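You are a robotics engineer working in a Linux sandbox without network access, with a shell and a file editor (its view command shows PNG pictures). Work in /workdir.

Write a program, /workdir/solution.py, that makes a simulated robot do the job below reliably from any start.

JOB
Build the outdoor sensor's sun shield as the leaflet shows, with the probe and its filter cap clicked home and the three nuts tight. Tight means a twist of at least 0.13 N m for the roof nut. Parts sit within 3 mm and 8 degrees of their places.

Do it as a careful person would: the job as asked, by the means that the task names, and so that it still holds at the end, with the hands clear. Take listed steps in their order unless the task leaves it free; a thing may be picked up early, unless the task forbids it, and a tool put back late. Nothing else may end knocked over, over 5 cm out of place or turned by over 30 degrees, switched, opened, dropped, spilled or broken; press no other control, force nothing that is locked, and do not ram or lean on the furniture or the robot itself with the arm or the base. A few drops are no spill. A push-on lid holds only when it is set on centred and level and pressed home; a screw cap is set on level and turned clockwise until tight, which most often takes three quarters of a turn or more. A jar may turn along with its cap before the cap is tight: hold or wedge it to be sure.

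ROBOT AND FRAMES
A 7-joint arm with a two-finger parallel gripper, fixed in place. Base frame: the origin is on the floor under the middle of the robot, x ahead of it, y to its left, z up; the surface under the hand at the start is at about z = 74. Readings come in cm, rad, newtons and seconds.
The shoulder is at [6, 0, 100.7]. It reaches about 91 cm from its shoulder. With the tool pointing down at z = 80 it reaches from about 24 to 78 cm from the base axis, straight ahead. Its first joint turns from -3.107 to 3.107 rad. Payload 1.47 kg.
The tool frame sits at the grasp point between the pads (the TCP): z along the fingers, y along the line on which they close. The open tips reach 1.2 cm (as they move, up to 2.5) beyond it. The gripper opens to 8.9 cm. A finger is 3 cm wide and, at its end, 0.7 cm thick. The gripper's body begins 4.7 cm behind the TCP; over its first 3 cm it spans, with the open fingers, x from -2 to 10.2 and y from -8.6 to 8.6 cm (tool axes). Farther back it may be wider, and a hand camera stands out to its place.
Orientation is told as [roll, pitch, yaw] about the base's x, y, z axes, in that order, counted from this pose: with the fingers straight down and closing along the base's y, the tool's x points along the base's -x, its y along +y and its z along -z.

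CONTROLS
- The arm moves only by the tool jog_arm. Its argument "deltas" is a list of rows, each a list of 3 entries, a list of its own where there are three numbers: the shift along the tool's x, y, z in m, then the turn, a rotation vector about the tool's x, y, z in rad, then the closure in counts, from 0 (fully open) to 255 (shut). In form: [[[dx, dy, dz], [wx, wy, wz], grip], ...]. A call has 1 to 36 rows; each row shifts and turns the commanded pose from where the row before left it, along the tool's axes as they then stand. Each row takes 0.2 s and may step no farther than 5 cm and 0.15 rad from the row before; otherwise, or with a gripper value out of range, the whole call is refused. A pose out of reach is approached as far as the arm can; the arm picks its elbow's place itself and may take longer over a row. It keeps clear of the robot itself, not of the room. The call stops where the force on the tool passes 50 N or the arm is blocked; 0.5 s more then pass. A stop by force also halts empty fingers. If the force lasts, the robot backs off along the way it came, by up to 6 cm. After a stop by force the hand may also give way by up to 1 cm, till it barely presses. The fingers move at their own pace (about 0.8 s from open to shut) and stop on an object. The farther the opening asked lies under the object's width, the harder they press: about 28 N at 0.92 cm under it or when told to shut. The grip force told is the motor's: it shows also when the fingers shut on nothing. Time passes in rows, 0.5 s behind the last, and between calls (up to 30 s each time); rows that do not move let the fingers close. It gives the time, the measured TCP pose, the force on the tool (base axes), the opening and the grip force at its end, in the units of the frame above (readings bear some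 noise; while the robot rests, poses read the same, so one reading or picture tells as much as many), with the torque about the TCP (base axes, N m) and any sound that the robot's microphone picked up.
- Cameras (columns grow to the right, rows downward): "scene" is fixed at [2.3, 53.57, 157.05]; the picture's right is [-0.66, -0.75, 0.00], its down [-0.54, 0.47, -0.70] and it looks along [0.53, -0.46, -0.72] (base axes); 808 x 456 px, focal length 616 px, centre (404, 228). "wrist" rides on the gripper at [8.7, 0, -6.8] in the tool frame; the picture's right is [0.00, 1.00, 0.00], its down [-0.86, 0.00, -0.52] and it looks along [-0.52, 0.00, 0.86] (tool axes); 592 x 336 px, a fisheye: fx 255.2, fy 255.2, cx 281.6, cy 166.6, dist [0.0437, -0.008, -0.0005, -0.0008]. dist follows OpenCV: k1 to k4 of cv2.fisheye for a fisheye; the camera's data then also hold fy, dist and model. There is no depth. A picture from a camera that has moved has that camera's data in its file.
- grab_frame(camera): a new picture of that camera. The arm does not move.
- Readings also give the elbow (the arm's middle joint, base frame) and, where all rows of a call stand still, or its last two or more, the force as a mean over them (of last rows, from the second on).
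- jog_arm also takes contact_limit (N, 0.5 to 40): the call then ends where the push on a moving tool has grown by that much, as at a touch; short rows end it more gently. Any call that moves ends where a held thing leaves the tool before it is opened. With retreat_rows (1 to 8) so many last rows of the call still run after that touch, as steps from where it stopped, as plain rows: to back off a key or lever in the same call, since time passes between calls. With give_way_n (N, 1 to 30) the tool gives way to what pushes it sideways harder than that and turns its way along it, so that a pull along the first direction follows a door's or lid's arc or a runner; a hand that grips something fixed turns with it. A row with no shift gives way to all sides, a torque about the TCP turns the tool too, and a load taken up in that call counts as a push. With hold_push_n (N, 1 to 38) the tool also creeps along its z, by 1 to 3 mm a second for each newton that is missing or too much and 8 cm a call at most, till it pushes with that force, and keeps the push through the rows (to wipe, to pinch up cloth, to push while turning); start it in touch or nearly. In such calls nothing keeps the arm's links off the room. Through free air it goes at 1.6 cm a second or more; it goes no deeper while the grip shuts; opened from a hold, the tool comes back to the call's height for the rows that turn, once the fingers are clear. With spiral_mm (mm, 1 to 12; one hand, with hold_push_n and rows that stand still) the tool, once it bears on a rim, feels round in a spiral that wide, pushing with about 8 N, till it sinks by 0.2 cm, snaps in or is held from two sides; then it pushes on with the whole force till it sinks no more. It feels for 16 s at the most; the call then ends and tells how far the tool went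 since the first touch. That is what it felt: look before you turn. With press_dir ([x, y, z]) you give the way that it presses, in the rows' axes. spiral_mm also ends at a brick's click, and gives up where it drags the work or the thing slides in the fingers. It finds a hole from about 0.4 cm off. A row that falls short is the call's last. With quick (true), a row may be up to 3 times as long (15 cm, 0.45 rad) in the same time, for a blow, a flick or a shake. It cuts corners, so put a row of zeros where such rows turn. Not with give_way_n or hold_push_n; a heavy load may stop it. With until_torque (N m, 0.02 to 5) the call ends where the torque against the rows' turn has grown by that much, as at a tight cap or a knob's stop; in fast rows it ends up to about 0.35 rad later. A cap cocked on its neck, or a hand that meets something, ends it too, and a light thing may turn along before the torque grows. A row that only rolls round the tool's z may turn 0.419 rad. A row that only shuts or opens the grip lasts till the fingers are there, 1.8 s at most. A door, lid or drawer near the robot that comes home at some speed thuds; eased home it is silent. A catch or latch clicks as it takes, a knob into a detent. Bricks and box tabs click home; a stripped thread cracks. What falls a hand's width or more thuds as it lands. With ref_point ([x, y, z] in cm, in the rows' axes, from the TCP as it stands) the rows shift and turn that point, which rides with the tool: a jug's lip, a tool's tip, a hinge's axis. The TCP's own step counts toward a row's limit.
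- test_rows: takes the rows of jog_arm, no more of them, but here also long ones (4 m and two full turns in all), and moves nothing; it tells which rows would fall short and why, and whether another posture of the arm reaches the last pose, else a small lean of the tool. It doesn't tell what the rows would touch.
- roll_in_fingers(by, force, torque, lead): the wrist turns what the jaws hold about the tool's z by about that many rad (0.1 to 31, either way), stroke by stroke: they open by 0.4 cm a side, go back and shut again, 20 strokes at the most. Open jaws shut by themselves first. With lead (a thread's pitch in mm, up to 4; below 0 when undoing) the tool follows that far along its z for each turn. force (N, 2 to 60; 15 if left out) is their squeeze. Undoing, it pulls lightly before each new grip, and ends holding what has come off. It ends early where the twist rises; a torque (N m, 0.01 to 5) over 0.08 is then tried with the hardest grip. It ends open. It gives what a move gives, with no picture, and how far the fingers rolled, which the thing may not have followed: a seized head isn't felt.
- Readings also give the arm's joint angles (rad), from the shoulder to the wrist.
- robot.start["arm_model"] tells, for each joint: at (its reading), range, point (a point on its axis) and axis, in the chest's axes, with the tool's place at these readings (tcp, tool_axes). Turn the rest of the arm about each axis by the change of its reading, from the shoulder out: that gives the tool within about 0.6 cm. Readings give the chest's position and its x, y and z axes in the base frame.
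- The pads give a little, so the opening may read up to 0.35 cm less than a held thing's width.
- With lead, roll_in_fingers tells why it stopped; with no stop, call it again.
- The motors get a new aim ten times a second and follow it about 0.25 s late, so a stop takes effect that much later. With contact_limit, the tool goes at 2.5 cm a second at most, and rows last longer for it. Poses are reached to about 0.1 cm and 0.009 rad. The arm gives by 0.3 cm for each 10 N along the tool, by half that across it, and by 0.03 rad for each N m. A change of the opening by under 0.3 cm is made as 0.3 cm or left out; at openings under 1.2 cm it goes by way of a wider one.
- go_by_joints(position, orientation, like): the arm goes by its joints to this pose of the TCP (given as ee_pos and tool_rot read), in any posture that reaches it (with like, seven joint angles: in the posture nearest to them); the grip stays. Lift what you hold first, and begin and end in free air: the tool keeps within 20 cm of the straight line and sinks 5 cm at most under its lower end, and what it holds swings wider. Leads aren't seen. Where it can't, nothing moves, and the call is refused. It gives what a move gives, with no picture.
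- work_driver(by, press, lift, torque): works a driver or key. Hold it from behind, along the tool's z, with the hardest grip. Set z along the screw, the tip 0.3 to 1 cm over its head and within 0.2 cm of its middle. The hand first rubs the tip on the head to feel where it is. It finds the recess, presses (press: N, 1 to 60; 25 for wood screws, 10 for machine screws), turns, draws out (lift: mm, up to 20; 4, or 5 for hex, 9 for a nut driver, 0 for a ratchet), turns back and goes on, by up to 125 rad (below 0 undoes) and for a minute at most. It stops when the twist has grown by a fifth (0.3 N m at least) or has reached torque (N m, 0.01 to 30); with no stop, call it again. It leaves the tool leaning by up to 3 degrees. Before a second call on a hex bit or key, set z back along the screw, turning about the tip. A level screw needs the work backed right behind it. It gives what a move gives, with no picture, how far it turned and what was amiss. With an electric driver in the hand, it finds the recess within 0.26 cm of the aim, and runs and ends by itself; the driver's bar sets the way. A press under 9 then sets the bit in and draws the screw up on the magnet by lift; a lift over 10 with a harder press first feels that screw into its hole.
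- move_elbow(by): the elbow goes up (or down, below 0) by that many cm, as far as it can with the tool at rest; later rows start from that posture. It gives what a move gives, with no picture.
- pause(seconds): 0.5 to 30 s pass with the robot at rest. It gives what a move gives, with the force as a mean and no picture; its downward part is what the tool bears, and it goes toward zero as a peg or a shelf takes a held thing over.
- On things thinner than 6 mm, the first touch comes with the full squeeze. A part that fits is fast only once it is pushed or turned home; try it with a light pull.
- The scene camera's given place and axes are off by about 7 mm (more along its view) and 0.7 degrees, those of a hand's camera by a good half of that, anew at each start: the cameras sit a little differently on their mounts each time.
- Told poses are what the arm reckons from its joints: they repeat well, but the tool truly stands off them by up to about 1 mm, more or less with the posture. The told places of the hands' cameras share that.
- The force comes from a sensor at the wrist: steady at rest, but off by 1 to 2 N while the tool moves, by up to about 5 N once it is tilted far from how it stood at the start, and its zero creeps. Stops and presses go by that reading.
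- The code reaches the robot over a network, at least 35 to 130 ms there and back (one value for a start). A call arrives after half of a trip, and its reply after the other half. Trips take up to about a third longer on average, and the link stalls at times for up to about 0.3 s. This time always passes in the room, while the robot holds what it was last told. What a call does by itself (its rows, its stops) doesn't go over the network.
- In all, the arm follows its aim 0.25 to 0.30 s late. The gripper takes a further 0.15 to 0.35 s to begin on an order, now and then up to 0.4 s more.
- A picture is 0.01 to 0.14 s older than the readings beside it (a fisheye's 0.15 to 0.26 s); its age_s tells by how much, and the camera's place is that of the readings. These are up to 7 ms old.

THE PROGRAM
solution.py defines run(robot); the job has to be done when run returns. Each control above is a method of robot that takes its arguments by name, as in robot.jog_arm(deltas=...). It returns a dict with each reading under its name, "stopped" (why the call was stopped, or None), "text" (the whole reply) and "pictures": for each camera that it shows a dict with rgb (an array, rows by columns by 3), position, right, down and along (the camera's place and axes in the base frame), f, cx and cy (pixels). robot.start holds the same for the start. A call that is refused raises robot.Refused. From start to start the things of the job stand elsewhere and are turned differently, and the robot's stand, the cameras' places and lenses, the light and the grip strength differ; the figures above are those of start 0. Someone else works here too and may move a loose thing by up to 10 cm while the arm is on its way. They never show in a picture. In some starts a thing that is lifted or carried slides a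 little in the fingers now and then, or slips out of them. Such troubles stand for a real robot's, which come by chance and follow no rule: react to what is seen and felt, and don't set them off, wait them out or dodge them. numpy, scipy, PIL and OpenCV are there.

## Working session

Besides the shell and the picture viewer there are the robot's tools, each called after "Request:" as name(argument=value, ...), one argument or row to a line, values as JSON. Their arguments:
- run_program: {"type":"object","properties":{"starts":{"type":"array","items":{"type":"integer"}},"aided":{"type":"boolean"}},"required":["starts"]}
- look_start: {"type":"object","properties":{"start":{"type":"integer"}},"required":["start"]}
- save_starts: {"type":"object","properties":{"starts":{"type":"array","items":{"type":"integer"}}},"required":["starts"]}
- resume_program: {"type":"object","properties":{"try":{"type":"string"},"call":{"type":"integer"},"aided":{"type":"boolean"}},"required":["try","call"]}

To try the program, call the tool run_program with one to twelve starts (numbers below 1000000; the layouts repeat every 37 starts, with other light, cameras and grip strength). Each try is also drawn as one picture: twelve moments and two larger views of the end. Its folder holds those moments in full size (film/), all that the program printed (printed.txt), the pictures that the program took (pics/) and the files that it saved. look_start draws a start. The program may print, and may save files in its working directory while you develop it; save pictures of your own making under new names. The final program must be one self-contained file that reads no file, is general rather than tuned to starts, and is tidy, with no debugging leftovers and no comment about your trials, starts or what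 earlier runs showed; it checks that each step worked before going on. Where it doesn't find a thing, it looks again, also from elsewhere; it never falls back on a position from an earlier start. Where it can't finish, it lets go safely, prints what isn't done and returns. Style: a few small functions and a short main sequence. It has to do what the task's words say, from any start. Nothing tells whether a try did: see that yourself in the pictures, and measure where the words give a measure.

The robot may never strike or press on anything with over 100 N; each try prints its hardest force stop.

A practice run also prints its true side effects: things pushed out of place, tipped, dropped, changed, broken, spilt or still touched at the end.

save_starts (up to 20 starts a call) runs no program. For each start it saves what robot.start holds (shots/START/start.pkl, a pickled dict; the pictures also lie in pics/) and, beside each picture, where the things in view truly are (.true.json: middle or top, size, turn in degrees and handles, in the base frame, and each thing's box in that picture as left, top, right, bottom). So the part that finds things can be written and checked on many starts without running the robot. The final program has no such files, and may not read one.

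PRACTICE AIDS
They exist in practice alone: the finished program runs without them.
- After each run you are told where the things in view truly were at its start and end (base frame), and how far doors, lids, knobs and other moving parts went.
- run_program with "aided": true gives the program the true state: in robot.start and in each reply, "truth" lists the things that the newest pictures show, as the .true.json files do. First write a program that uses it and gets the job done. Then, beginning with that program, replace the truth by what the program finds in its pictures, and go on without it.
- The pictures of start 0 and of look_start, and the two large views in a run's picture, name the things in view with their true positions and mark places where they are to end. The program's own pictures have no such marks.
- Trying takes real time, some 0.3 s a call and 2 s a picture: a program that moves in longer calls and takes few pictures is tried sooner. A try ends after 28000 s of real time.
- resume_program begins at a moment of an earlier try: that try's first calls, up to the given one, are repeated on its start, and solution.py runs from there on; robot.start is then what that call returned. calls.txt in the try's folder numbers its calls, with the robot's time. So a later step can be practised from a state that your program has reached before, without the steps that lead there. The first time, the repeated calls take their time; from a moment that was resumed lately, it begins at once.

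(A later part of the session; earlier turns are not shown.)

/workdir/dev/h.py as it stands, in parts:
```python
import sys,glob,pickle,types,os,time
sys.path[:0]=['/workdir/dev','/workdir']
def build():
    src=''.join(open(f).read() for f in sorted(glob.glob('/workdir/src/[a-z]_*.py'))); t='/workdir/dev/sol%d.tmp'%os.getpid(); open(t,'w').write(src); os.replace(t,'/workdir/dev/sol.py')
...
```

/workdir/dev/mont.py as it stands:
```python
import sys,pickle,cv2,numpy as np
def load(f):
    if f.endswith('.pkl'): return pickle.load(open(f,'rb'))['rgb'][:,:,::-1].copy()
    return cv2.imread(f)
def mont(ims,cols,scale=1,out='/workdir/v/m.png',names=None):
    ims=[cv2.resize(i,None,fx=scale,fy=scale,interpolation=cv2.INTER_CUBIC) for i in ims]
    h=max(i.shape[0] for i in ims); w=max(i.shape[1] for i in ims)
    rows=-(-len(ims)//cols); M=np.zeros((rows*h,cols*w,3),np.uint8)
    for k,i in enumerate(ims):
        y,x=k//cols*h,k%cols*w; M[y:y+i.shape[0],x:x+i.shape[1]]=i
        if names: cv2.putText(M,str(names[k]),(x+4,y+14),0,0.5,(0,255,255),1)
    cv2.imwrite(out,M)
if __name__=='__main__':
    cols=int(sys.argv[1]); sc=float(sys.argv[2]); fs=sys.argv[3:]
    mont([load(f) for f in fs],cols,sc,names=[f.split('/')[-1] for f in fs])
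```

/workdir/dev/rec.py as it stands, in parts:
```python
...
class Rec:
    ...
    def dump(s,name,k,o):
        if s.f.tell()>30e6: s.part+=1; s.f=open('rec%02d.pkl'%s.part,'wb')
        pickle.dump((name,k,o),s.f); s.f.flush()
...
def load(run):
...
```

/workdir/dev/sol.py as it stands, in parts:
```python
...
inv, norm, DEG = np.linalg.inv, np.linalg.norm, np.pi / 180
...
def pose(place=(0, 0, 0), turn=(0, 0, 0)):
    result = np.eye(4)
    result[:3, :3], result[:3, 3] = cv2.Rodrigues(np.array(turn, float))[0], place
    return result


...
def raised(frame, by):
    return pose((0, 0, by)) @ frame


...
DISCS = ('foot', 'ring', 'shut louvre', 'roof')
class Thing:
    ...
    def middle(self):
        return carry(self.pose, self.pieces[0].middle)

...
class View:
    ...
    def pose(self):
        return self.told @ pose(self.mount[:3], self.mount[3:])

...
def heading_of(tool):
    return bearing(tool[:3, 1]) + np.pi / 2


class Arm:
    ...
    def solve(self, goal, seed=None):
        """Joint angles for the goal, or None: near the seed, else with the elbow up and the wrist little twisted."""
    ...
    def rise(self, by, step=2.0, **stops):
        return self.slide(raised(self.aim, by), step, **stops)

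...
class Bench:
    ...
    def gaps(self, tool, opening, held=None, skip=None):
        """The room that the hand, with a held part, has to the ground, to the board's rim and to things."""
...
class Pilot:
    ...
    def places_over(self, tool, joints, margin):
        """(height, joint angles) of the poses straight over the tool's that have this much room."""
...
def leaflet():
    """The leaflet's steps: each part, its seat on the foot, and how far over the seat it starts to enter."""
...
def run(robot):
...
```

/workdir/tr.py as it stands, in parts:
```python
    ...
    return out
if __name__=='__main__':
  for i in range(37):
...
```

Request:
run_program(
  starts=[0,15,27,29,16,18,7,33,17,8,13,28],
  aided=true,
)

```text
start 0: the program ran to its end; ended at 891 s after 593 calls; force stops 0; side effects: none; picture: runs/020_start0/film.png
truly, at the start (base frame, cm): shield foot middle [57.0, 0.0, 82.9], turned -90.0 degrees; louvre ring middle [54.0, 20.0, 76.2], turned -76.0 degrees; louvre ring middle [54.0, 33.7, 76.2], turned -122.0 degrees; louvre ring middle [67.5, 20.0, 76.2], turned -49.0 degrees; louvre ring middle [54.0, -20.0, 76.2], turned -99.0 degrees; louvre ring middle [54.0, -33.7, 76.2], turned -63.0 degrees; louvre ring middle [67.5, 33.7, 76.2], turned -138.0 degrees; shut louvre middle [76.1, -35.3, 76.2], turned 9.0 degrees; roof sleeve middle [50.5, 10.0, 75.9], turned -90.0 degrees; roof sleeve middle [47.7, 5.6, 75.9], turned 23.0 degrees; roof sleeve middle [45.3, 10.0, 74.6], turned 89.0 degrees; shield roof middle [67.5, -20.0, 76.2], turned -107.0 degrees; sensor probe middle [67.0, -10.0, 78.3], turned -90.0 degrees; filter cap middle [71.2, -4.3, 75.8], turned -62.0 degrees; roof nut middle [50.5, -10.0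, 76.1], turned -90.0 degrees; roof nut middle [55.5, -10.0, 76.1], turned -90.0 degrees
truly, at the end (base frame, cm): shield foot middle [57.0, 0.0, 82.9], turned -90.0 degrees; louvre ring middle [57.1, 0.0, 79.6], turned 151.0 degrees; louvre ring middle [57.0, 0.0, 82.8], turned 150.0 degrees; louvre ring middle [57.0, 0.1, 81.2], turned -89.0 degrees; louvre ring middle [57.1, 0.1, 78.0], turned -89.0 degrees; louvre ring middle [57.1, 0.1, 84.4], turned 30.0 degrees; louvre ring middle [57.1, 0.1, 86.0], turned -90.0 degrees; shut louvre middle [57.0, 0.0, 87.6], turned 30.0 degrees; shield roof middle [57.0, 0.0, 90.2], turned -89.0 degrees; roof nut middle [50.5, -10.0, 76.1], turned -90.0 degrees; roof nut middle [55.5, -10.0, 76.1], turned -90.0 degrees; roof nut middle [60.5, -10.0, 76.1], turned -90.0 degrees; sun shield board middle [63.0, 0.0, 75.1], turned -90.0 degrees; sun shield leaflet middle [90.0, 0.0, 87.3], turned -90.0 degrees
done 891.1

start 15: the program ran to its end; ended at 1076 s after 700 calls; force stops 0; side effects: none; picture: runs/020_start15/film.png
truly, at the start (base frame, cm): shield foot middle [57.0, -10.0, 82.9], turned -90.0 degrees; louvre ring middle [54.0, 10.0, 76.2], turned -76.0 degrees; louvre ring middle [54.0, 23.7, 76.2], turned -122.0 degrees; louvre ring middle [67.5, 10.0, 76.2], turned -49.0 degrees; louvre ring middle [54.0, -30.0, 76.2], turned -99.0 degrees; louvre ring middle [54.0, -43.7, 76.2], turned -63.0 degrees; louvre ring middle [75.7, 28.2, 76.2], turned 73.0 degrees; shut louvre middle [67.5, -43.7, 76.2], turned -70.0 degrees; roof sleeve middle [46.4, -11.1, 74.9], turned 155.0 degrees; roof sleeve middle [55.5, 0.0, 75.9], turned -90.0 degrees; roof sleeve middle [60.5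, 0.0, 75.9], turned -90.0 degrees; shield roof middle [67.5, -30.0, 76.2], turned -107.0 degrees; sensor probe middle [67.0, -20.0, 78.3], turned -90.0 degrees; filter cap middle [76.0, -14.2, 75.8], turned -82.0 degrees; roof nut middle [44.6, -13.8, 75.0], turned 179.0 degrees; roof nut middle [46.1, -6.6, 75.1], turned 91.0 degrees
truly, at the end (base frame, cm): shield foot middle [57.0, -10.0, 82.9], turned -90.0 degrees; louvre ring middle [57.0, -10.0, 78.0], turned -90.0 degrees; louvre ring middle [57.1, -10.0, 82.8], turned 150.0 degrees; louvre ring middle [57.0, -10.0, 81.2], turned -90.0 degrees; louvre ring middle [57.1, -10.1, 79.6], turned -90.0 degrees; louvre ring middle [57.0, -10.1, 84.4], turned -90.0 degrees; louvre ring middle [57.0, -10.1, 86.0], turned -90.0 degrees; shield roof middle [57.0, -10.0, 90.2], turned -90.0 degrees; roof nut middle [44.6, -13.8, 75.0], turned 179.0 degrees; roof nut middle [46.1, -6.6, 75.1], turned 91.0 degrees; roof nut middle [60.5, -20.0, 76.1], turned -90.0 degrees; sun shield board middle [63.0, -10.0, 75.1], turned -90.0 degrees; sun shield leaflet middle [90.0, -10.0, 87.3], turned -90.0 degrees
probe: it is not in its place; looking again
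probe: it cannot be brought to its place; looking again
done 1076.3

start 27: the program ran to its end; ended at 249 s after 158 calls; force stops 0; side effects: shield filter is still touched; picture: runs/020_start27/film.png
truly, at the start (base frame, cm): shield foot middle [62.0, -15.0, 82.9], turned -90.0 degrees; louvre ring middle [59.0, 5.0, 76.2], turned -76.0 degrees; louvre ring middle [59.0, 18.7, 76.2], turned -122.0 degrees; louvre ring middle [72.5, 5.0, 76.2], turned -49.0 degrees; louvre ring middle [59.0, -35.0, 76.2], turned -99.0 degrees; louvre ring middle [59.0, -48.7, 76.2], turned -63.0 degrees; louvre ring middle [81.9, 21.3, 76.2], turned -57.0 degrees; shut louvre middle [72.5, -48.7, 76.2], turned -70.0 degrees; roof sleeve middle [55.5, -5.0, 75.9], turned -90.0 degrees; roof sleeve middle [60.5, -5.0, 75.9], turned -90.0 degrees; roof sleeve middle [65.5, -5.0, 75.9], turned -90.0 degrees; shield roof middle [72.5, -35.0, 76.2], turned -107.0 degrees; sensor probe middle [72.0, -25.0, 78.3], turned -90.0 degrees; filter cap middle [74.8, -12.4, 75.8], turned 173.0 degrees; roof nut middle [47.0, -20.6, 75.1], turned 17.0 degrees; roof nut middle [51.1, -11.1, 75.1], turned -180.0 degrees
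truly, at the end (base frame, cm): shield foot middle [62.0, -15.0, 82.9], turned -90.0 degrees; louvre ring middle [59.0, 5.0, 76.2], turned -76.0 degrees; louvre ring middle [59.0, 18.7, 76.2], turned -122.0 degrees; louvre ring middle [72.5, 5.0, 76.2], turned -49.0 degrees; louvre ring middle [59.0, -35.0, 76.2], turned -99.0 degrees; louvre ring middle [59.0, -48.7, 76.2], turned -63.0 degrees; louvre ring middle [81.9, 21.3, 76.2], turned -57.0 degrees; shut louvre middle [72.5, -48.7, 76.2], turned -70.0 degrees; roof sleeve middle [55.5, -5.0, 75.9], turned -90.0 degrees; roof sleeve middle [60.5, -5.0, 75.9], turned -90.0 degrees; roof sleeve middle [65.5, -5.0, 75.9], turned -90.0 degrees; shield roof middle [72.5, -35.0, 76.2], turned -107.0 degrees; sensor probe middle [62.0, -15.0, 80.1], turned -92.0 degrees; filter cap middle [66.2, -0.8, 97.8], turned 31.0 degrees; roof nut middle [47.0, -20.6, 75.1], turned 17.0 degrees; roof nut middle [51.1, -11.1, 75.1], turned -180.0 degrees
cap: it is not where it was; looking again
cap: it cannot be brought to its place; looking again
sol.GiveUp: there is no place to put the cap down

start 29: the program ran to its end; ended at 737 s after 355 calls; force stops 0; side effects: shield filter is still touched; picture: runs/020_start29/film.png
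truly, at the start (base frame, cm): shield foot middle [62.0, -5.0, 82.9], turned -90.0 degrees; louvre ring middle [59.0, 15.0, 76.2], turned -76.0 degrees; louvre ring middle [59.0, 28.7, 76.2], turned -122.0 degrees; louvre ring middle [72.5, 15.0, 76.2], turned -49.0 degrees; louvre ring middle [59.0, -25.0, 76.2], turned -99.0 degrees; louvre ring middle [59.0, -38.7, 76.2], turned -63.0 degrees; louvre ring middle [79.9, 33.4, 76.0], turned 90.0 degrees; shut louvre middle [72.5, -38.7, 76.2], turned -70.0 degrees; roof sleeve middle [51.2, -7.3, 74.9], turned 149.0 degrees; roof sleeve middle [50.3, -11.9, 74.9], turned 22.0 degrees; roof sleeve middle [65.5, 5.0, 75.9], turned -90.0 degrees; shield roof middle [72.5, -25.0, 76.2], turned -107.0 degrees; sensor probe middle [72.0, -15.0, 78.3], turned -90.0 degrees; filter cap middle [72.7, 0.3, 75.8], turned 130.0 degrees; roof nut middle [55.5, -15.0, 76.1], turned -90.0 degrees; roof nut middle [60.5, -15.0, 76.1], turned -90.0 degrees
truly, at the end (base frame, cm): shield foot middle [62.0, -5.0, 82.9], turned -90.0 degrees; louvre ring middle [59.0, 15.0, 76.2], turned -76.0 degrees; louvre ring middle [59.0, 28.7, 76.2], turned -122.0 degrees; louvre ring middle [72.5, 15.0, 76.2], turned -49.0 degrees; louvre ring middle [59.0, -25.0, 76.2], turned -99.0 degrees; louvre ring middle [59.0, -38.7, 76.2], turned -63.0 degrees; louvre ring middle [79.9, 33.4, 76.0], turned 90.0 degrees; shut louvre middle [72.5, -38.7, 76.2], turned -70.0 degrees; roof sleeve middle [51.2, -7.3, 74.9], turned 149.0 degrees; roof sleeve middle [50.3, -11.9, 74.9], turned 22.0 degrees; roof sleeve middle [65.5, 5.0, 75.9], turned -90.0 degrees; shield roof middle [72.5, -25.0, 76.2], turned -107.0 degrees; filter cap middle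 [61.8, 6.8, 79.7], turned -118.0 degrees; roof nut middle [55.5, -15.0, 76.1], turned -90.0 degrees; roof nut middle [60.5, -15.0, 76.1], turned -90.0 degrees; roof nut middle [65.5, -15.0, 76.1], turned -90.0 degrees
cap: it cannot be brought to its place; looking again
cap: the fingers met something; looking again
cap: the fingers met something; looking again
cap: the fingers met something; looking again
cap: the fingers met something; looking again
cap: the fingers met something; looking again
cap: the fingers met something; looking again
cap: the fingers met something; looking again
sol.GiveUp: the cap could not be fitted

start 16: the program ran to its end; ended at 167 s after 95 calls; force stops 0; side effects: none; picture: runs/020_start16/film.png
truly, at the start (base frame, cm): shield foot middle [39.5, -47.7, 82.9], turned -135.0 degrees; louvre ring middle [51.5, -31.4, 76.2], turned -121.0 degrees; louvre ring middle [61.2, -21.7, 76.2], turned -167.0 degrees; louvre ring middle [61.1, -41.0, 76.2], turned -94.0 degrees; louvre ring middle [23.3, -59.7, 76.2], turned -144.0 degrees; louvre ring middle [13.6, -69.4, 76.2], turned -108.0 degrees; louvre ring middle [70.8, -31.3, 76.2], turned 177.0 degrees; shut louvre middle [23.1, -78.9, 76.2], turned -115.0 degrees; roof sleeve middle [32.3, -37.2, 74.6], turned 38.0 degrees; roof sleeve middle [45.5, -39.5, 75.9], turned -135.0 degrees; roof sleeve middle [49.1, -43.1, 75.9], turned -135.0 degrees; shield roof middle [32.8, -69.2, 76.2], turned -152.0 degrees; sensor probe middle [39.5, -61.8, 78.3], turned -135.0 degrees; filter cap middle [41.0, -75.3, 75.8], turned 10.0 degrees; roof nut middle [29.5, -45.1, 76.1], turned -165.0 degrees; roof nut middle [31.4, -53.7, 76.1], turned -135.0 degrees
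truly, at the end (base frame, cm): shield foot middle [39.5, -47.7, 82.9], turned -135.0 degrees; louvre ring middle [51.5, -31.4, 76.2], turned -121.0 degrees; louvre ring middle [61.2, -21.7, 76.2], turned -167.0 degrees; louvre ring middle [61.1, -41.0, 76.2], turned -94.0 degrees; louvre ring middle [23.3, -59.7, 76.2], turned -144.0 degrees; louvre ring middle [13.6, -69.4, 76.2], turned -108.0 degrees; louvre ring middle [70.8, -31.3, 76.2], turned 177.0 degrees; shut louvre middle [23.1, -78.9, 76.2], turned -115.0 degrees; roof sleeve middle [32.3, -37.2, 74.6], turned 38.0 degrees; roof sleeve middle [45.5, -39.5, 75.9], turned -135.0 degrees; roof sleeve middle [49.1, -43.1, 75.9], turned -135.0 degrees; shield roof middle [32.8, -69.2, 76.2], turned -152.0 degrees; sensor probe middle [39.5, -47.7, 80.1], turned -136.0 degrees; filter cap middle [50.8, -47.7, 75.8], turned -3.0 degrees; roof nut middle [29.5, -45.1, 76.1], turned -165.0 degrees; roof nut middle [31.4, -53.7, 76.1], turned -135.0 degrees
sol.GiveUp: the arm finds no place to look from

start 18: the program ran to its end; ended at 871 s after 569 calls; force stops 0; side effects: none; picture: runs/020_start18/film.png
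truly, at the start (base frame, cm): shield foot middle [57.0, -10.0, 82.9], turned -90.0 degrees; louvre ring middle [54.0, 10.0, 76.2], turned -76.0 degrees; louvre ring middle [54.0, 23.7, 76.2], turned -122.0 degrees; louvre ring middle [67.5, 10.0, 76.2], turned -49.0 degrees; louvre ring middle [54.0, -30.0, 76.2], turned -99.0 degrees; louvre ring middle [54.0, -43.7, 76.2], turned -63.0 degrees; louvre ring middle [67.5, 23.7, 76.2], turned -138.0 degrees; shut louvre middle [67.5, -43.7, 76.2], turned -70.0 degrees; roof sleeve middle [47.6, -5.2, 75.9], turned 91.0 degrees; roof sleeve middle [55.5, 0.0, 75.9], turned -90.0 degrees; roof sleeve middle [60.5, 0.0, 75.9], turned -90.0 degrees; shield roof middle [67.5, -30.0, 76.2], turned -107.0 degrees; sensor probe middle [67.0, -20.0, 78.3], turned -90.0 degrees; filter cap middle [71.0, -10.9, 75.8], turned -95.0 degrees; roof nut middle [46.2, 1.0, 75.1], turned -178.0 degrees; roof nut middle [55.5, -20.0, 76.1], turned -90.0 degrees
truly, at the end (base frame, cm): shield foot middle [57.0, -10.0, 82.9], turned -90.0 degrees; louvre ring middle [57.1, -10.0, 79.6], turned -90.0 degrees; louvre ring middle [57.0, -10.1, 82.8], turned 150.0 degrees; louvre ring middle [57.1, -10.0, 81.2], turned -90.0 degrees; louvre ring middle [57.1, -10.1, 78.0], turned 150.0 degrees; louvre ring middle [57.0, -10.2, 84.4], turned -90.0 degrees; shield roof middle [57.0, -10.1, 90.2], turned -90.0 degrees; roof nut middle [46.2, 1.0, 75.1], turned -178.0 degrees; roof nut middle [55.5, -20.0, 76.1], turned -90.0 degrees; roof nut middle [46.2, -20.2, 75.1], turned -65.0 degrees; sun shield board middle [63.0, -10.0, 75.1], turned -90.0 degrees; sun shield leaflet middle [90.0, -10.0, 87.3], turned -90.0 degrees
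ring: the fingers did not close on it; looking again
ring: the hand does not get over it; looking again
done 871.3

start 7: the program ran to its end; ended at 942 s after 621 calls; force stops 0; side effects: none; picture: runs/020_start7/film.png
truly, at the start (base frame, cm): shield foot middle [61.0, -19.5, 82.9], turned -90.0 degrees; louvre ring middle [58.1, 0.5, 76.2], turned -76.0 degrees; louvre ring middle [58.1, 14.2, 76.2], turned -122.0 degrees; louvre ring middle [71.6, 0.5, 76.2], turned -49.0 degrees; louvre ring middle [58.0, -39.5, 76.2], turned -99.0 degrees; louvre ring middle [58.0, -53.2, 76.2], turned -63.0 degrees; louvre ring middle [71.6, 14.2, 76.2], turned -138.0 degrees; shut louvre middle [71.5, -53.2, 76.2], turned -70.0 degrees; roof sleeve middle [51.4, -13.9, 75.9], turned 13.0 degrees; roof sleeve middle [59.6, -9.5, 75.9], turned -90.0 degrees; roof sleeve middle [64.6, -9.5, 75.9], turned -90.0 degrees; shield roof middle [71.5, -39.5, 76.2], turned -107.0 degrees; sensor probe middle [71.0, -29.5, 78.3], turned -90.0 degrees; filter cap middle [81.4, -21.2, 75.8], turned -9.0 degrees; roof nut middle [54.5, -29.5, 76.1], turned -90.0 degrees; roof nut middle [59.5, -29.5, 76.1], turned -90.0 degrees
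truly, at the end (base frame, cm): shield foot middle [61.0, -19.6, 82.9], turned -90.0 degrees; louvre ring middle [61.0, -19.6, 78.0], turned -91.0 degrees; louvre ring middle [61.1, -19.6, 82.8], turned 150.0 degrees; louvre ring middle [61.0, -19.6, 81.2], turned -90.0 degrees; louvre ring middle [61.1, -19.6, 79.6], turned -90.0 degrees; louvre ring middle [61.0, -19.7, 84.4], turned 30.0 degrees; shield roof middle [60.9, -19.6, 90.2], turned -90.0 degrees; roof nut middle [54.5, -29.5, 76.1], turned -90.0 degrees; roof nut middle [59.5, -29.5, 76.1], turned -90.0 degrees; roof nut middle [64.5, -29.5, 76.1], turned -90.0 degrees; sun shield board middle [67.0, -19.5, 75.1], turned -90.0 degrees; sun shield leaflet middle [95.0, -20.0, 87.3], turned -90.0 degrees
done 942.0

start 33: the program ran to its end; ended at 193 s after 76 calls; force stops 0; side effects: none; picture: runs/020_start33/film.png
truly, at the start (base frame, cm): shield foot middle [62.0, -15.0, 82.9], turned -90.0 degrees; louvre ring middle [59.0, 5.0, 76.2], turned -76.0 degrees; louvre ring middle [59.0, 18.7, 76.2], turned -122.0 degrees; louvre ring middle [72.5, 5.0, 76.2], turned -49.0 degrees; louvre ring middle [59.0, -35.0, 76.2], turned -99.0 degrees; louvre ring middle [59.0, -48.7, 76.2], turned -63.0 degrees; louvre ring middle [72.5, 18.7, 76.2], turned -138.0 degrees; shut louvre middle [72.5, -48.7, 76.2], turned -70.0 degrees; roof sleeve middle [51.2, -15.1, 74.9], turned 179.0 degrees; roof sleeve middle [60.5, -5.0, 75.9], turned -90.0 degrees; roof sleeve middle [51.1, -10.6, 74.9], turned 163.0 degrees; shield roof middle [72.5, -35.0, 76.2], turned -107.0 degrees; sensor probe middle [72.0, -25.0, 78.3], turned -90.0 degrees; filter cap middle [79.1, -8.6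, 75.8], turned 32.0 degrees; roof nut middle [55.5, -25.0, 76.1], turned -90.0 degrees; roof nut middle [60.5, -25.0, 76.1], turned -90.0 degrees
truly, at the end (base frame, cm): shield foot middle [62.0, -15.0, 82.9], turned -90.0 degrees; louvre ring middle [59.0, 5.0, 76.2], turned -76.0 degrees; louvre ring middle [59.0, 18.7, 76.2], turned -122.0 degrees; louvre ring middle [72.5, 5.0, 76.2], turned -49.0 degrees; louvre ring middle [59.0, -35.0, 76.2], turned -99.0 degrees; louvre ring middle [59.0, -48.7, 76.2], turned -63.0 degrees; louvre ring middle [72.5, 18.7, 76.2], turned -138.0 degrees; shut louvre middle [72.5, -48.7, 76.2], turned -70.0 degrees; roof sleeve middle [51.2, -15.1, 74.9], turned 179.0 degrees; roof sleeve middle [60.5, -5.0, 75.9], turned -90.0 degrees; roof sleeve middle [51.1, -10.6, 74.9], turned 163.0 degrees; shield roof middle [72.5, -35.0, 76.2], turned -107.0 degrees; sensor probe middle [72.0, -25.0, 78.3], turned -90.0 degrees; filter cap middle [79.1, -8.6, 75.8], turned 32.0 degrees; roof nut middle [55.5, -25.0, 76.1], turned -90.0 degrees; roof nut middle [60.5, -25.0, 76.1], turned -90.0 degrees
sol.GiveUp: the arm finds no place to look from

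start 17: the program ran to its end; ended at 1314 s after 751 calls; force stops 0; side effects: none; picture: runs/020_start17/film.png
truly, at the start (base frame, cm): shield foot middle [57.0, -15.0, 82.9], turned -90.0 degrees; louvre ring middle [54.0, 5.0, 76.2], turned -76.0 degrees; louvre ring middle [54.0, 18.7, 76.2], turned -122.0 degrees; louvre ring middle [67.5, 5.0, 76.2], turned -49.0 degrees; louvre ring middle [54.0, -35.0, 76.2], turned -99.0 degrees; louvre ring middle [54.0, -48.7, 76.2], turned -63.0 degrees; louvre ring middle [67.5, 18.7, 76.2], turned -138.0 degrees; shut louvre middle [74.9, -50.6, 76.2], turned 97.0 degrees; roof sleeve middle [46.1, -6.1, 74.6], turned 88.0 degrees; roof sleeve middle [55.5, -5.0, 75.9], turned -90.0 degrees; roof sleeve middle [46.0, -18.6, 74.9], turned -46.0 degrees; shield roof middle [67.5, -35.0, 76.2], turned -107.0 degrees; sensor probe middle [67.0, -25.0, 78.3], turned -90.0 degrees; filter cap middle [71.9, -17.6, 75.8], turned -112.0 degrees; roof nut middle [46.2, -11.6, 75.1], turned -4.0 degrees; roof nut middle [55.5, -25.0, 76.1], turned -90.0 degrees
truly, at the end (base frame, cm): shield foot middle [57.0, -15.0, 82.9], turned -90.0 degrees; louvre ring middle [57.0, -15.0, 79.6], turned -90.0 degrees; louvre ring middle [56.9, -15.0, 82.8], turned 150.0 degrees; louvre ring middle [57.1, -15.0, 81.2], turned -89.0 degrees; louvre ring middle [56.9, -15.1, 78.0], turned -90.0 degrees; louvre ring middle [57.0, -15.1, 84.4], turned -90.0 degrees; louvre ring middle [57.0, -15.1, 86.0], turned 150.0 degrees; shut louvre middle [57.0, -15.1, 87.6], turned -90.0 degrees; roof sleeve middle [46.1, -6.1, 74.6], turned 88.0 degrees; shield roof middle [67.5, -35.0, 76.2], turned -107.0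 degrees; roof nut middle [46.2, -11.6, 75.1], turned -4.0 degrees; roof nut middle [55.5, -25.0, 76.1], turned -90.0 degrees; sun shield board middle [63.0, -15.0, 75.1], turned -90.0 degrees
cap: it cannot be brought to its place; looking again
cap: it cannot be brought to its place; looking again
cap: it cannot be brought to its place; looking again
sleeve: the hand does not get over it; looking again
sleeve: the hand does not get over it; looking again
sleeve: the hand does not get over it; looking again
sleeve: the hand does not get over it; looking again
TimeoutError: wall clock guard

start 8: the program ran to its end; ended at 1060 s after 710 calls; force stops 0; side effects: shield sleeve0 is still touched; picture: runs/020_start8/film.png
truly, at the start (base frame, cm): shield foot middle [56.8, -11.3, 82.9], turned -90.0 degrees; louvre ring middle [53.7, 8.7, 76.2], turned -76.0 degrees; louvre ring middle [53.6, 22.4, 76.2], turned -122.0 degrees; louvre ring middle [67.2, 8.7, 76.2], turned -49.0 degrees; louvre ring middle [53.9, -31.3, 76.2], turned -99.0 degrees; louvre ring middle [54.0, -45.0, 76.2], turned -63.0 degrees; louvre ring middle [67.1, 22.4, 76.2], turned -138.0 degrees; shut louvre middle [67.5, -44.9, 76.2], turned -70.0 degrees; roof sleeve middle [46.0, -1.5, 74.9], turned 123.0 degrees; roof sleeve middle [55.2, -1.3, 75.9], turned -90.0 degrees; roof sleeve middle [76.8, 15.9, 75.9], turned 158.0 degrees; shield roof middle [67.4, -31.2, 76.2], turned -107.0 degrees; sensor probe middle [66.8, -21.3, 78.3], turned -90.0 degrees; filter cap middle [71.1, -17.6, 75.8], turned -13.0 degrees; roof nut middle [50.3, -21.3, 76.1], turned -90.0 degrees; roof nut middle [55.3, -21.3, 76.1], turned -90.0 degrees
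truly, at the end (base frame, cm): shield foot middle [56.9, -11.4, 82.9], turned -87.0 degrees; louvre ring middle [56.8, -11.4, 79.6], turned -87.0 degrees; louvre ring middle [56.9, -11.4, 82.8], turned 153.0 degrees; louvre ring middle [56.9, -11.4, 81.2], turned -87.0 degrees; louvre ring middle [56.9, -11.3, 78.0], turned 33.0 degrees; louvre ring middle [56.9, -11.4, 84.4], turned -87.0 degrees; louvre ring middle [56.9, -11.4, 86.0], turned 153.0 degrees; shut louvre middle [56.9, -11.4, 87.6], turned 153.0 degrees; roof sleeve middle [55.4, -14.3, 89.3], turned 96.0 degrees; roof sleeve middle [60.1, -11.2, 88.9], turned 167.0 degrees; roof sleeve middle [55.1, -8.7, 88.9], turned 91.0 degrees; shield roof middle [67.4, -31.2, 76.2], turned -107.0 degrees; roof nut middle [50.3, -21.3, 76.1], turned -90.0 degrees; roof nut middle [55.3, -21.3, 76.1], turned -90.0 degrees; roof nut middle [60.3, -21.3, 76.1], turned -90.0 degrees; sun shield board middle [62.8, -11.3, 75.1], turned -90.0 degrees
ring: it does not go on; looking again
TimeoutError: wall clock guard

start 13: the program ran to its end; ended at 891 s after 355 calls; force stops 0; side effects: none; picture: runs/020_start13/film.png
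truly, at the start (base frame, cm): shield foot middle [57.0, -10.0, 82.9], turned -90.0 degrees; louvre ring middle [54.0, 10.0, 76.2], turned -76.0 degrees; louvre ring middle [54.0, 23.7, 76.2], turned -122.0 degrees; louvre ring middle [67.5, 10.0, 76.2], turned -49.0 degrees; louvre ring middle [54.0, -30.0, 76.2], turned -99.0 degrees; louvre ring middle [54.0, -43.7, 76.2], turned -63.0 degrees; louvre ring middle [67.5, 23.7, 76.2], turned -138.0 degrees; shut louvre middle [76.6, -44.6, 76.2], turned 88.0 degrees; roof sleeve middle [45.2, -8.7, 74.6], turned -95.0 degrees; roof sleeve middle [55.5, 0.0, 75.9], turned -90.0 degrees; roof sleeve middle [46.3, -2.6, 74.9], turned 158.0 degrees; shield roof middle [67.5, -30.0, 76.2], turned -107.0 degrees; sensor probe middle [67.0, -20.0, 78.3], turned -90.0 degrees; filter cap middle [76.6, -9.4, 75.8], turned 78.0 degrees; roof nut middle [50.5, -20.0, 76.1], turned -90.0 degrees; roof nut middle [55.5, -20.0, 76.1], turned -90.0 degrees
truly, at the end (base frame, cm): shield foot middle [57.7, -9.1, 82.9], turned -78.0 degrees; louvre ring middle [54.0, 10.0, 76.2], turned -76.0 degrees; louvre ring middle [54.0, 23.7, 76.2], turned -122.0 degrees; louvre ring middle [67.5, 10.0, 76.2], turned -49.0 degrees; louvre ring middle [54.0, -30.0, 76.2], turned -99.0 degrees; louvre ring middle [54.0, -43.7, 76.2], turned -63.0 degrees; louvre ring middle [67.5, 23.7, 76.2], turned -138.0 degrees; shut louvre middle [76.6, -44.6, 76.2], turned 88.0 degrees; roof sleeve middle [45.2, -8.7, 74.6], turned -95.0 degrees; roof sleeve middle [55.5, 0.0, 75.9], turned -90.0 degrees; roof sleeve middle [46.3, -2.6, 74.9], turned 158.0 degrees; shield roof middle [67.5, -30.0, 76.2], turned -107.0 degrees; sensor probe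 middle [67.0, -20.0, 78.3], turned -90.0 degrees; filter cap middle [76.6, -9.4, 75.8], turned 78.0 degrees; roof nut middle [60.5, -20.0, 76.1], turned -90.0 degrees; sun shield board middle [63.0, -10.0, 75.1], turned -90.0 degrees
probe: it is not where it was; looking again
probe: it is not where it was; looking again
probe: it is not where it was; looking again
probe: it is not where it was; looking again
probe: it is not where it was; looking again
probe: it is not where it was; looking again
probe: it is not where it was; looking again
probe: it is not where it was; looking again
probe: it is not where it was; looking again
sol.GiveUp: the probe could not be fitted

start 28: the program ran to its end; ended at 993 s after 640 calls; force stops 0; side effects: none; picture: runs/020_start28/film.png
truly, at the start (base frame, cm): shield foot middle [61.4, -6.2, 82.9], turned -91.0 degrees; louvre ring middle [58.7, 13.8, 76.2], turned -77.0 degrees; louvre ring middle [58.9, 27.5, 76.2], turned -123.0 degrees; louvre ring middle [72.2, 13.6, 76.2], turned -50.0 degrees; louvre ring middle [58.1, -26.2, 76.2], turned -100.0 degrees; louvre ring middle [58.0, -39.9, 76.2], turned -64.0 degrees; louvre ring middle [72.3, 27.3, 76.2], turned -139.0 degrees; shut louvre middle [79.1, -42.6, 76.2], turned 179.0 degrees; roof sleeve middle [55.0, 3.9, 75.9], turned -91.0 degrees; roof sleeve middle [60.0, 3.8, 75.9], turned -91.0 degrees; roof sleeve middle [65.0, 3.7, 75.9], turned -91.0 degrees; shield roof middle [71.6, -26.4, 76.2], turned -108.0 degrees; sensor probe middle [71.3, -16.3, 78.3], turned -91.0 degrees; filter cap middle [76.1, -3.0, 75.8], turned 155.0 degrees; roof nut middle [54.8, -16.1, 76.1], turned -91.0 degrees; roof nut middle [49.6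, 4.3, 75.0], turned 70.0 degrees
truly, at the end (base frame, cm): shield foot middle [61.4, -6.3, 82.9], turned -91.0 degrees; louvre ring middle [61.4, -6.3, 78.0], turned 149.0 degrees; louvre ring middle [61.4, -6.3, 82.8], turned 150.0 degrees; louvre ring middle [61.4, -6.3, 81.2], turned -90.0 degrees; louvre ring middle [61.4, -6.3, 79.6], turned -91.0 degrees; louvre ring middle [61.4, -6.3, 84.4], turned -91.0 degrees; shield roof middle [61.3, -6.3, 90.2], turned -91.0 degrees; roof nut middle [54.8, -16.1, 76.1], turned -91.0 degrees; roof nut middle [49.6, 4.3, 75.0], turned 70.0 degrees; roof nut middle [64.7, -16.6, 76.1], turned -88.0 degrees; sun shield board middle [67.4, -6.3, 75.1], turned -91.0 degrees; sun shield leaflet middle [95.0, -5.0, 87.3], turned -90.0 degrees
probe: it is not in its place; looking again
done 993.1
```

```bash
cd /workdir; for r in runs/020*; do echo $r $(grep -c REFUSED $r/log.txt) $(grep -c ' go_ ' $r/log.txt); done; grep -h REFUSED runs/020*/log.txt | sed -E 's/^#[0-9]+ //; s/\{.*//' | sort | uniq -c; tail -32 runs/020_start33/log.txt | cut -c1-330 | sed -E 's/([0-9]\.[0-9]{2})[0-9]+/\1/g' | grep -v '^ *File\|~~\|\^\^' | head -30
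```

```text
runs/020_start0 8 59
runs/020_start13 1 167
runs/020_start15 10 84
runs/020_start16 0 15
runs/020_start17 16 142
runs/020_start18 2 75
runs/020_start27 25 29
runs/020_start28 8 68
runs/020_start29 6 103
runs/020_start33 0 37
runs/020_start7 4 67
runs/020_start8 1 70
     81 go_by_joints REFUSED it found no way there; nothing moved 
#70 pic view_of<find<hover<pick
#71 go_ travel<view_of<survey<take_stock t188 031320 [64.85, -18.2, 105.53] F [0.2, -0.4, 0.2] w 8.88  
#72 pic view_of<survey<take_stock<find
#73 go_ travel<view_of<survey<take_stock t190 031327 [64.16, -1.74, 103.64] F [0.3, -0.3, 0.3] w 8.88  
#74 pic view_of<survey<take_stock<find
#75 go_ travel<view_of<survey<take_stock t193 031339 [60.63, -4.41, 98.05] F [0.2, -0.5, 0.4] w 8.88  
#76 pic view_of<survey<take_stock<find
Traceback (most recent call last):
sol.GiveUp: the arm finds no place to look from
```

```bash
cd /workdir; L(){ sed -E 's/([0-9]\.[0-9]{2})[0-9]+/\1/g; s/ +/ /g' runs/$1/log.txt | grep -v '^ *File\|~~\|\^\^' ; }; L 020_start33 | grep -v ' pic ' | sed -n '9,50p' | cut -c1-150; echo; L 020_start16 | tail -25 | cut -c1-170
```

```text
#15 go_ travel<get_to_know<run<<module> t44 030356 [61.95, -14.91, 95.25] F [0.4, 0.1, 0.4] w 8.88 
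 > foot 0.8 [ 62. -14.88 75.04] [0.05 0.07 0.15] [ 0.09 -0.03 -0.53]
 > mount [ 0.02 -0.07 -0.58 0.31 0.34 -0.04] ['ring', 'ring', 'roof', 'ring', 'ring', 'ring', 'ring', 'shut louvre', 'cap', 'sleeve', 'sleeve', 'sleev
#17 jog run<<module> t55 030447 [61.95, -14.9, 95.25] F [0.4, 0.2, 0.3] w 8.88 
== step 0 probe cpu 28
#18 go_ travel<view_of<find<hover t58 030458 [70.23, -24.39, 92.22] F [0.0, 0.3, -0.1] w 8.88 
#19 jog travel<view_of<find t60 030503 [70.21, -24.36, 89.23] F [-0.2, -0.4, 0.2] w 8.88 
#21 go_ travel<view_of<find<hover t64 030518 [65.56, -30.44, 85.49] F [-0.4, 0.4, 0.6] w 8.88 
#23 go_ travel<view_of<survey<take_stock t68 030532 [64.79, -18.23, 105.55] F [-0.2, -0.1, 0.2] w 8.88 
#25 go_ travel<view_of<survey<take_stock t70 030542 [64.2, -1.9, 103.6] F [0.2, -0.1, 0.0] w 8.88 
#27 go_ travel<view_of<survey<take_stock t74 030557 [60.62, -4.41, 98.09] F [-0.3, -0.1, 0.4] w 8.88 
#29 go_ travel<view_of<survey<take_stock t79 030616 [57.8, -24.96, 98.04] F [0.1, 0.0, 0.2] w 8.88 
#31 go_ travel<view_of<survey<take_stock t83 030632 [55.65, -28.46, 103.63] F [1.0, -0.8, 1.3] w 8.88 
#33 go_ travel<view_of<look_at_foot<take_stock t91 030702 [60.41, -14.74, 96.87] F [-0.3, -0.3, 0.3] w 8.88 
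 > stock [ 61.92 -15.04 76.51] 0.03
#35 go_ travel<view_of<find<hover t102 030744 [70.25, -24.36, 89.29] F [0.2, -0.3, 0.1] w 8.88 
#37 go_ travel<view_of<find<hover t106 030800 [65.62, -30.51, 85.57] F [-0.1, 0.1, 0.0] w 8.88 
#39 go_ travel<view_of<survey<take_stock t109 030813 [68.27, -16.93, 105.56] F [0.3, -0.5, 0.7] w 8.88 
#41 go_ travel<view_of<survey<take_stock t111 030823 [68.19, -1.09, 103.61] F [0.2, -0.6, 0.6] w 8.88 
#43 go_ travel<view_of<survey<take_stock t114 030835 [71.14, -5.2, 98.01] F [0.4, 0.3, -0.1] w 8.88 
#45 go_ travel<view_of<survey<take_stock t121 030857 [72.95, -17.92, 97.69] F [0.3, -0.9, 1.1] w 8.88 
#47 go_ travel<view_of<survey<take_stock t125 030913 [68.1, -32.98, 103.64] F [0.0, 0.0, 0.5] w 8.88 
#49 go_ travel<view_of<look_at_foot<take_stock t132 030940 [60.47, -14.64, 96.77] F [0.1, -0.4, -0.3] w 8.88 
 > stock [ 61.88 -14.98 76.44] 0.23
#51 go_ travel<view_of<find<hover t143 031024 [70.19, -24.51, 89.25] F [0.0, -0.1, 0.1] w 8.88 
#53 go_ travel<view_of<find<hover t147 031039 [65.6, -30.63, 85.5] F [0.4, 0.1, 0.5] w 8.88 
#55 go_ travel<view_of<survey<take_stock t150 031052 [62.88, -15.13, 105.6] F [0.7, -1.0, 0.7] w 8.88 
#57 go_ travel<view_of<survey<take_stock t153 031102 [62.98, 0.71, 103.67] F [0.6, -0.5, 0.4] w 8.88 
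#59 go_ travel<view_of<survey<take_stock t157 031119 [67.01, -4.47, 98.06] F [0.2, -0.1, 0.5] w 8.88 
#61 go_ travel<view_of<survey<take_stock t162 031137 [66.98, -25.89, 98.09] F [0.1, -0.2, 0.7] w 8.88 
#63 go_ travel<view_of<survey<take_stock t165 031151 [62.81, -31.11, 103.62] F [0.5, -0.7, 0.7] w 8.88 
#65 go_ travel<view_of<look_at_foot<take_stock t171 031215 [60.52, -14.61, 96.81] F [0.4, 0.0, 0.4] w 8.88 
 > stock [ 61.94 -14.93 76.52] 0.28
#67 go_ travel<view_of<find<hover t181 031253 [70.21, -24.45, 89.22] F [0.4, -0.2, -0.2] w 8.88 
#69 go_ travel<view_of<find<hover t185 031307 [65.55, -30.47, 85.49] F [0.0, -0.3, 0.6] w 8.88 
#71 go_ travel<view_of<survey<take_stock t188 031320 [64.85, -18.2, 105.53] F [0.2, -0.4, 0.2] w 8.88 
#73 go_ travel<view_of<survey<take_stock t190 031327 [64.16, -1.74, 103.64] F [0.3, -0.3, 0.3] w 8.88 
#75 go_ travel<view_of<survey<take_stock t193 031339 [60.63, -4.41, 98.05] F [0.2, -0.5, 0.4] w 8.88 
Traceback (most recent call last):

#83 jog creep<pick<build t149 031253 [40.94, -75.05, 78.07] F [-0.1, -0.1, 0.7] w 3.76 
#84 jog creep<pick<build t150 031257 [40.81, -75.07, 78.1] F [-0.4, -0.1, 0.2] w 3.76 
#85 jog grip<pick t152 031305 [40.81, -75.06, 77.98] F [-0.4, -0.1, 0.2] w 2.2 
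#86 jog pick<build t153 031314 [40.94, -75.11, 79.49] F [-0.4, 0.0, -0.1] w 2.2 
#87 jog pick<build t154 031320 [40.92, -75.13, 82.03] F [-0.6, 0.0, -0.4] w 2.2 
#88 pic pick<build<run<<module>
 > held False 0.32 [ 0.01 0.04 -0.01] 0.0 0.37 [ 0. 0.04 -0.12] 0.0
 > mouth -0.01 0.51
#89 jog travel<put_down t156 031334 [40.88, -75.12, 84.91] F [-0.7, -0.3, -0.3] w 2.2 
#90 go_ travel<put_down<build<run t158 031351 [51.71, -47.63, 85.79] F [-0.4, -0.1, 0.2] w 2.2 
#91 jog travel<put_down<build t161 031407 [51.73, -47.72, 79.83] F [-0.3, 0.0, 0.3] w 2.2 
 > put [ 50.84 -47.78 75.8 ] [-0. 1. 0.] 0.0 0.0
#92 jog put_down<build<run t163 031416 [51.74, -47.77, 78.2] F [-0.3, -0.2, 0.4] w 2.2 
#93 jog put_down<build t164 031423 [51.75, -47.78, 77.82] F [-0.8, 0.4, 1.2] w 2.2 
#94 jog grip<put_down t165 031428 [51.75, -47.78, 77.81] F [-0.2, 0.0, 0.2] w 3.46 
#95 jog put_down<build t166 031431 [51.75, -47.73, 80.71] F [-0.5, 0.1, -0.3] w 3.46 
Traceback (most recent call last):
sol.GiveUp: the arm finds no place to look from
```

View /workdir/runs/020_start33/film.png

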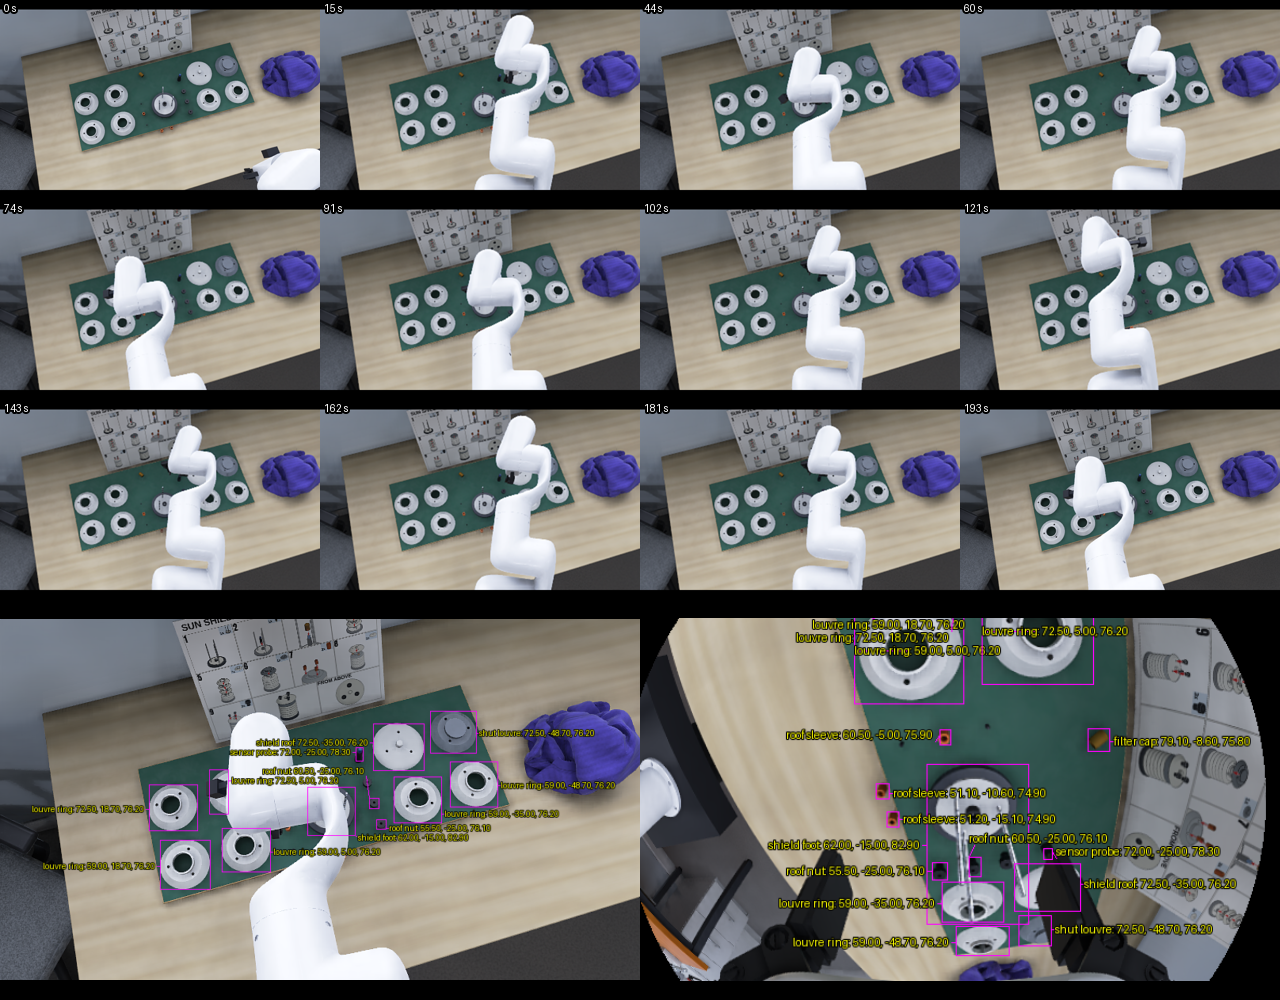

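```bash
cd /workdir; cat > dev/rp.py <<'E'
"""rp.until(run, call, code): replays a run with the code that made it up to a call; caches and gives (job, step). Pickled classes resolve to the CURRENT sol."""
import sys,pickle,importlib.util,os,subprocess,glob
sys.path.insert(0,'/workdir/dev')
from rec import load
def snap(run,calls):
    spec=importlib.util.spec_from_file_location('sol','/workdir/old/sol%s.py'%run[:3]); sol=importlib.util.module_from_spec(spec); sys.modules['sol']=sol; spec.loader.exec_module(sol)
    class Stop(BaseException): pass
    R=load(run); sts=sorted(glob.glob('/workdir/runs/%s/state*'%run)); calls=sorted(calls)
    class Replay:
        class Refused(Exception): pass
        def __init__(s): s.start=R[0][2]; s.n=0
        def __getattr__(s,name):
            def call(**k):
                if s.n in calls: save(s.n)
                if s.n>=calls[-1]: raise Stop
                s.n+=1; nm,_,o=R[s.n]; assert nm==name,(s.n,nm,name)
                if isinstance(o,str): raise s.Refused(o)
                return o
            return call
    def save(n):
        job.arm.robot=None; pickle.dump((job,k),open('/workdir/data/%s_%d.pkl'%(run,n),'wb')); job.arm.robot=r
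    r=Replay(); sol.print=lambda *a:None
    job,k,r.n,_=[s for s in (pickle.load(open(f,'rb')) for f in sts) if s[2]<=calls[0]][-1]; job.arm.robot=r; first=k
    try:
        for k,st in list(enumerate(sol.leaflet()))[first:]:
            if k>first: job.arm.rise(0)
            job.build(*st)
    except Stop: pass
    except Exception as e: print(run,r.n,repr(e)); save(r.n)
def at(run,*calls):
    """job states just before the call after each of these calls"""
    need=[c for c in calls if not os.path.exists('/workdir/data/%s_%d.pkl'%(run,c))]
    if need: subprocess.run([sys.executable,__file__,run,*map(str,need)])
    out=[pickle.load(open('/workdir/data/%s_%d.pkl'%(run,c),'rb'))[0] for c in calls]
    return out if len(out)>1 else out[0]
if __name__=='__main__': snap(sys.argv[1],list(map(int,sys.argv[2:])))
E
cat > /tmp/x.py <<'E'
import sys; sys.path.insert(0,'/workdir/dev')
from h import *
import rp
for run,n in(('020_start33',76),('020_start16',95)):
    job=rp.at(run,n); arm,P,b=job.arm,job.pilot,job.bench
    print(run,arm.joints,arm.pose[:3,3],heading_of(arm.pose)/DEG,b.gaps(arm.aim,arm.opening),[(h,j.round(2)) for h,j in P.places_over(arm.aim,arm.joints,1.5)][:2])
    print([(t.kind,t.middle.round(1)) for t in b.loose if t.kind not in DISCS])
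    for h in (0,3,6,10): print(h,arm.solve(raised(arm.aim,h),arm.joints))
E
python3 /tmp/x.py
```

```text
020_start33 76 GiveUp('the arm finds no place to look from')
020_start16 95 GiveUp('the arm finds no place to look from')
020_start33 [-0.094  0.253  0.014  1.684 -0.003  1.204 -1.436] [60.63 -4.41 98.05] 77.78432934866112 [np.float64(21.846677014055587), np.float64(22.149531369224032), np.float64(9.018797849957124)] []
[('nut', array([ 65.5, -25. ,  76.1])), ('cap', array([79. , -8.7, 75.8])), ('sleeve', array([60.5, -5. , 75.9])), ('sleeve', array([ 51.1, -10.6,  74.9])), ('sleeve', array([ 51.1, -15.1,  74.9])), ('nut', array([ 60.4, -24.9,  76.1])), ('nut', array([ 55.6, -25. ,  76.1]))]
0 None
3 [-0.093  0.242  0.015  1.613 -0.004  1.287 -1.437]
6 [-0.093  0.24   0.015  1.53  -0.004  1.372 -1.437]
10 [-0.093  0.252  0.015  1.399 -0.004  1.49  -1.437]
020_start16 [-0.808  0.834  0.002  1.281 -0.002  1.028 -0.805] [ 51.75 -47.73  80.71] -0.0912523289214983 [np.float64(3.342758852186236), np.float64(10.861704016906781), np.float64(1.871190026164312)] []
[('nut', array([ 34.9, -57.3,  76.1])), ('sleeve', array([ 45.6, -39.6,  75.9])), ('sleeve', array([ 32.3, -37.3,  74.6])), ('sleeve', array([ 49.1, -43.2,  75.9])), ('nut', array([ 29.5, -45.2,  76.1])), ('nut', array([ 31.4, -53.7,  76.1])), ('cap', array([ 50.8, -47.8,  75.8]))]
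0 None
3 [-0.809  0.795  0.002  1.257 -0.002  1.089 -0.806]
6 [-0.809  0.765  0.002  1.222 -0.002  1.155 -0.806]
10 [-0.808  0.738  0.002  1.153 -0.002  1.251 -0.806]
```

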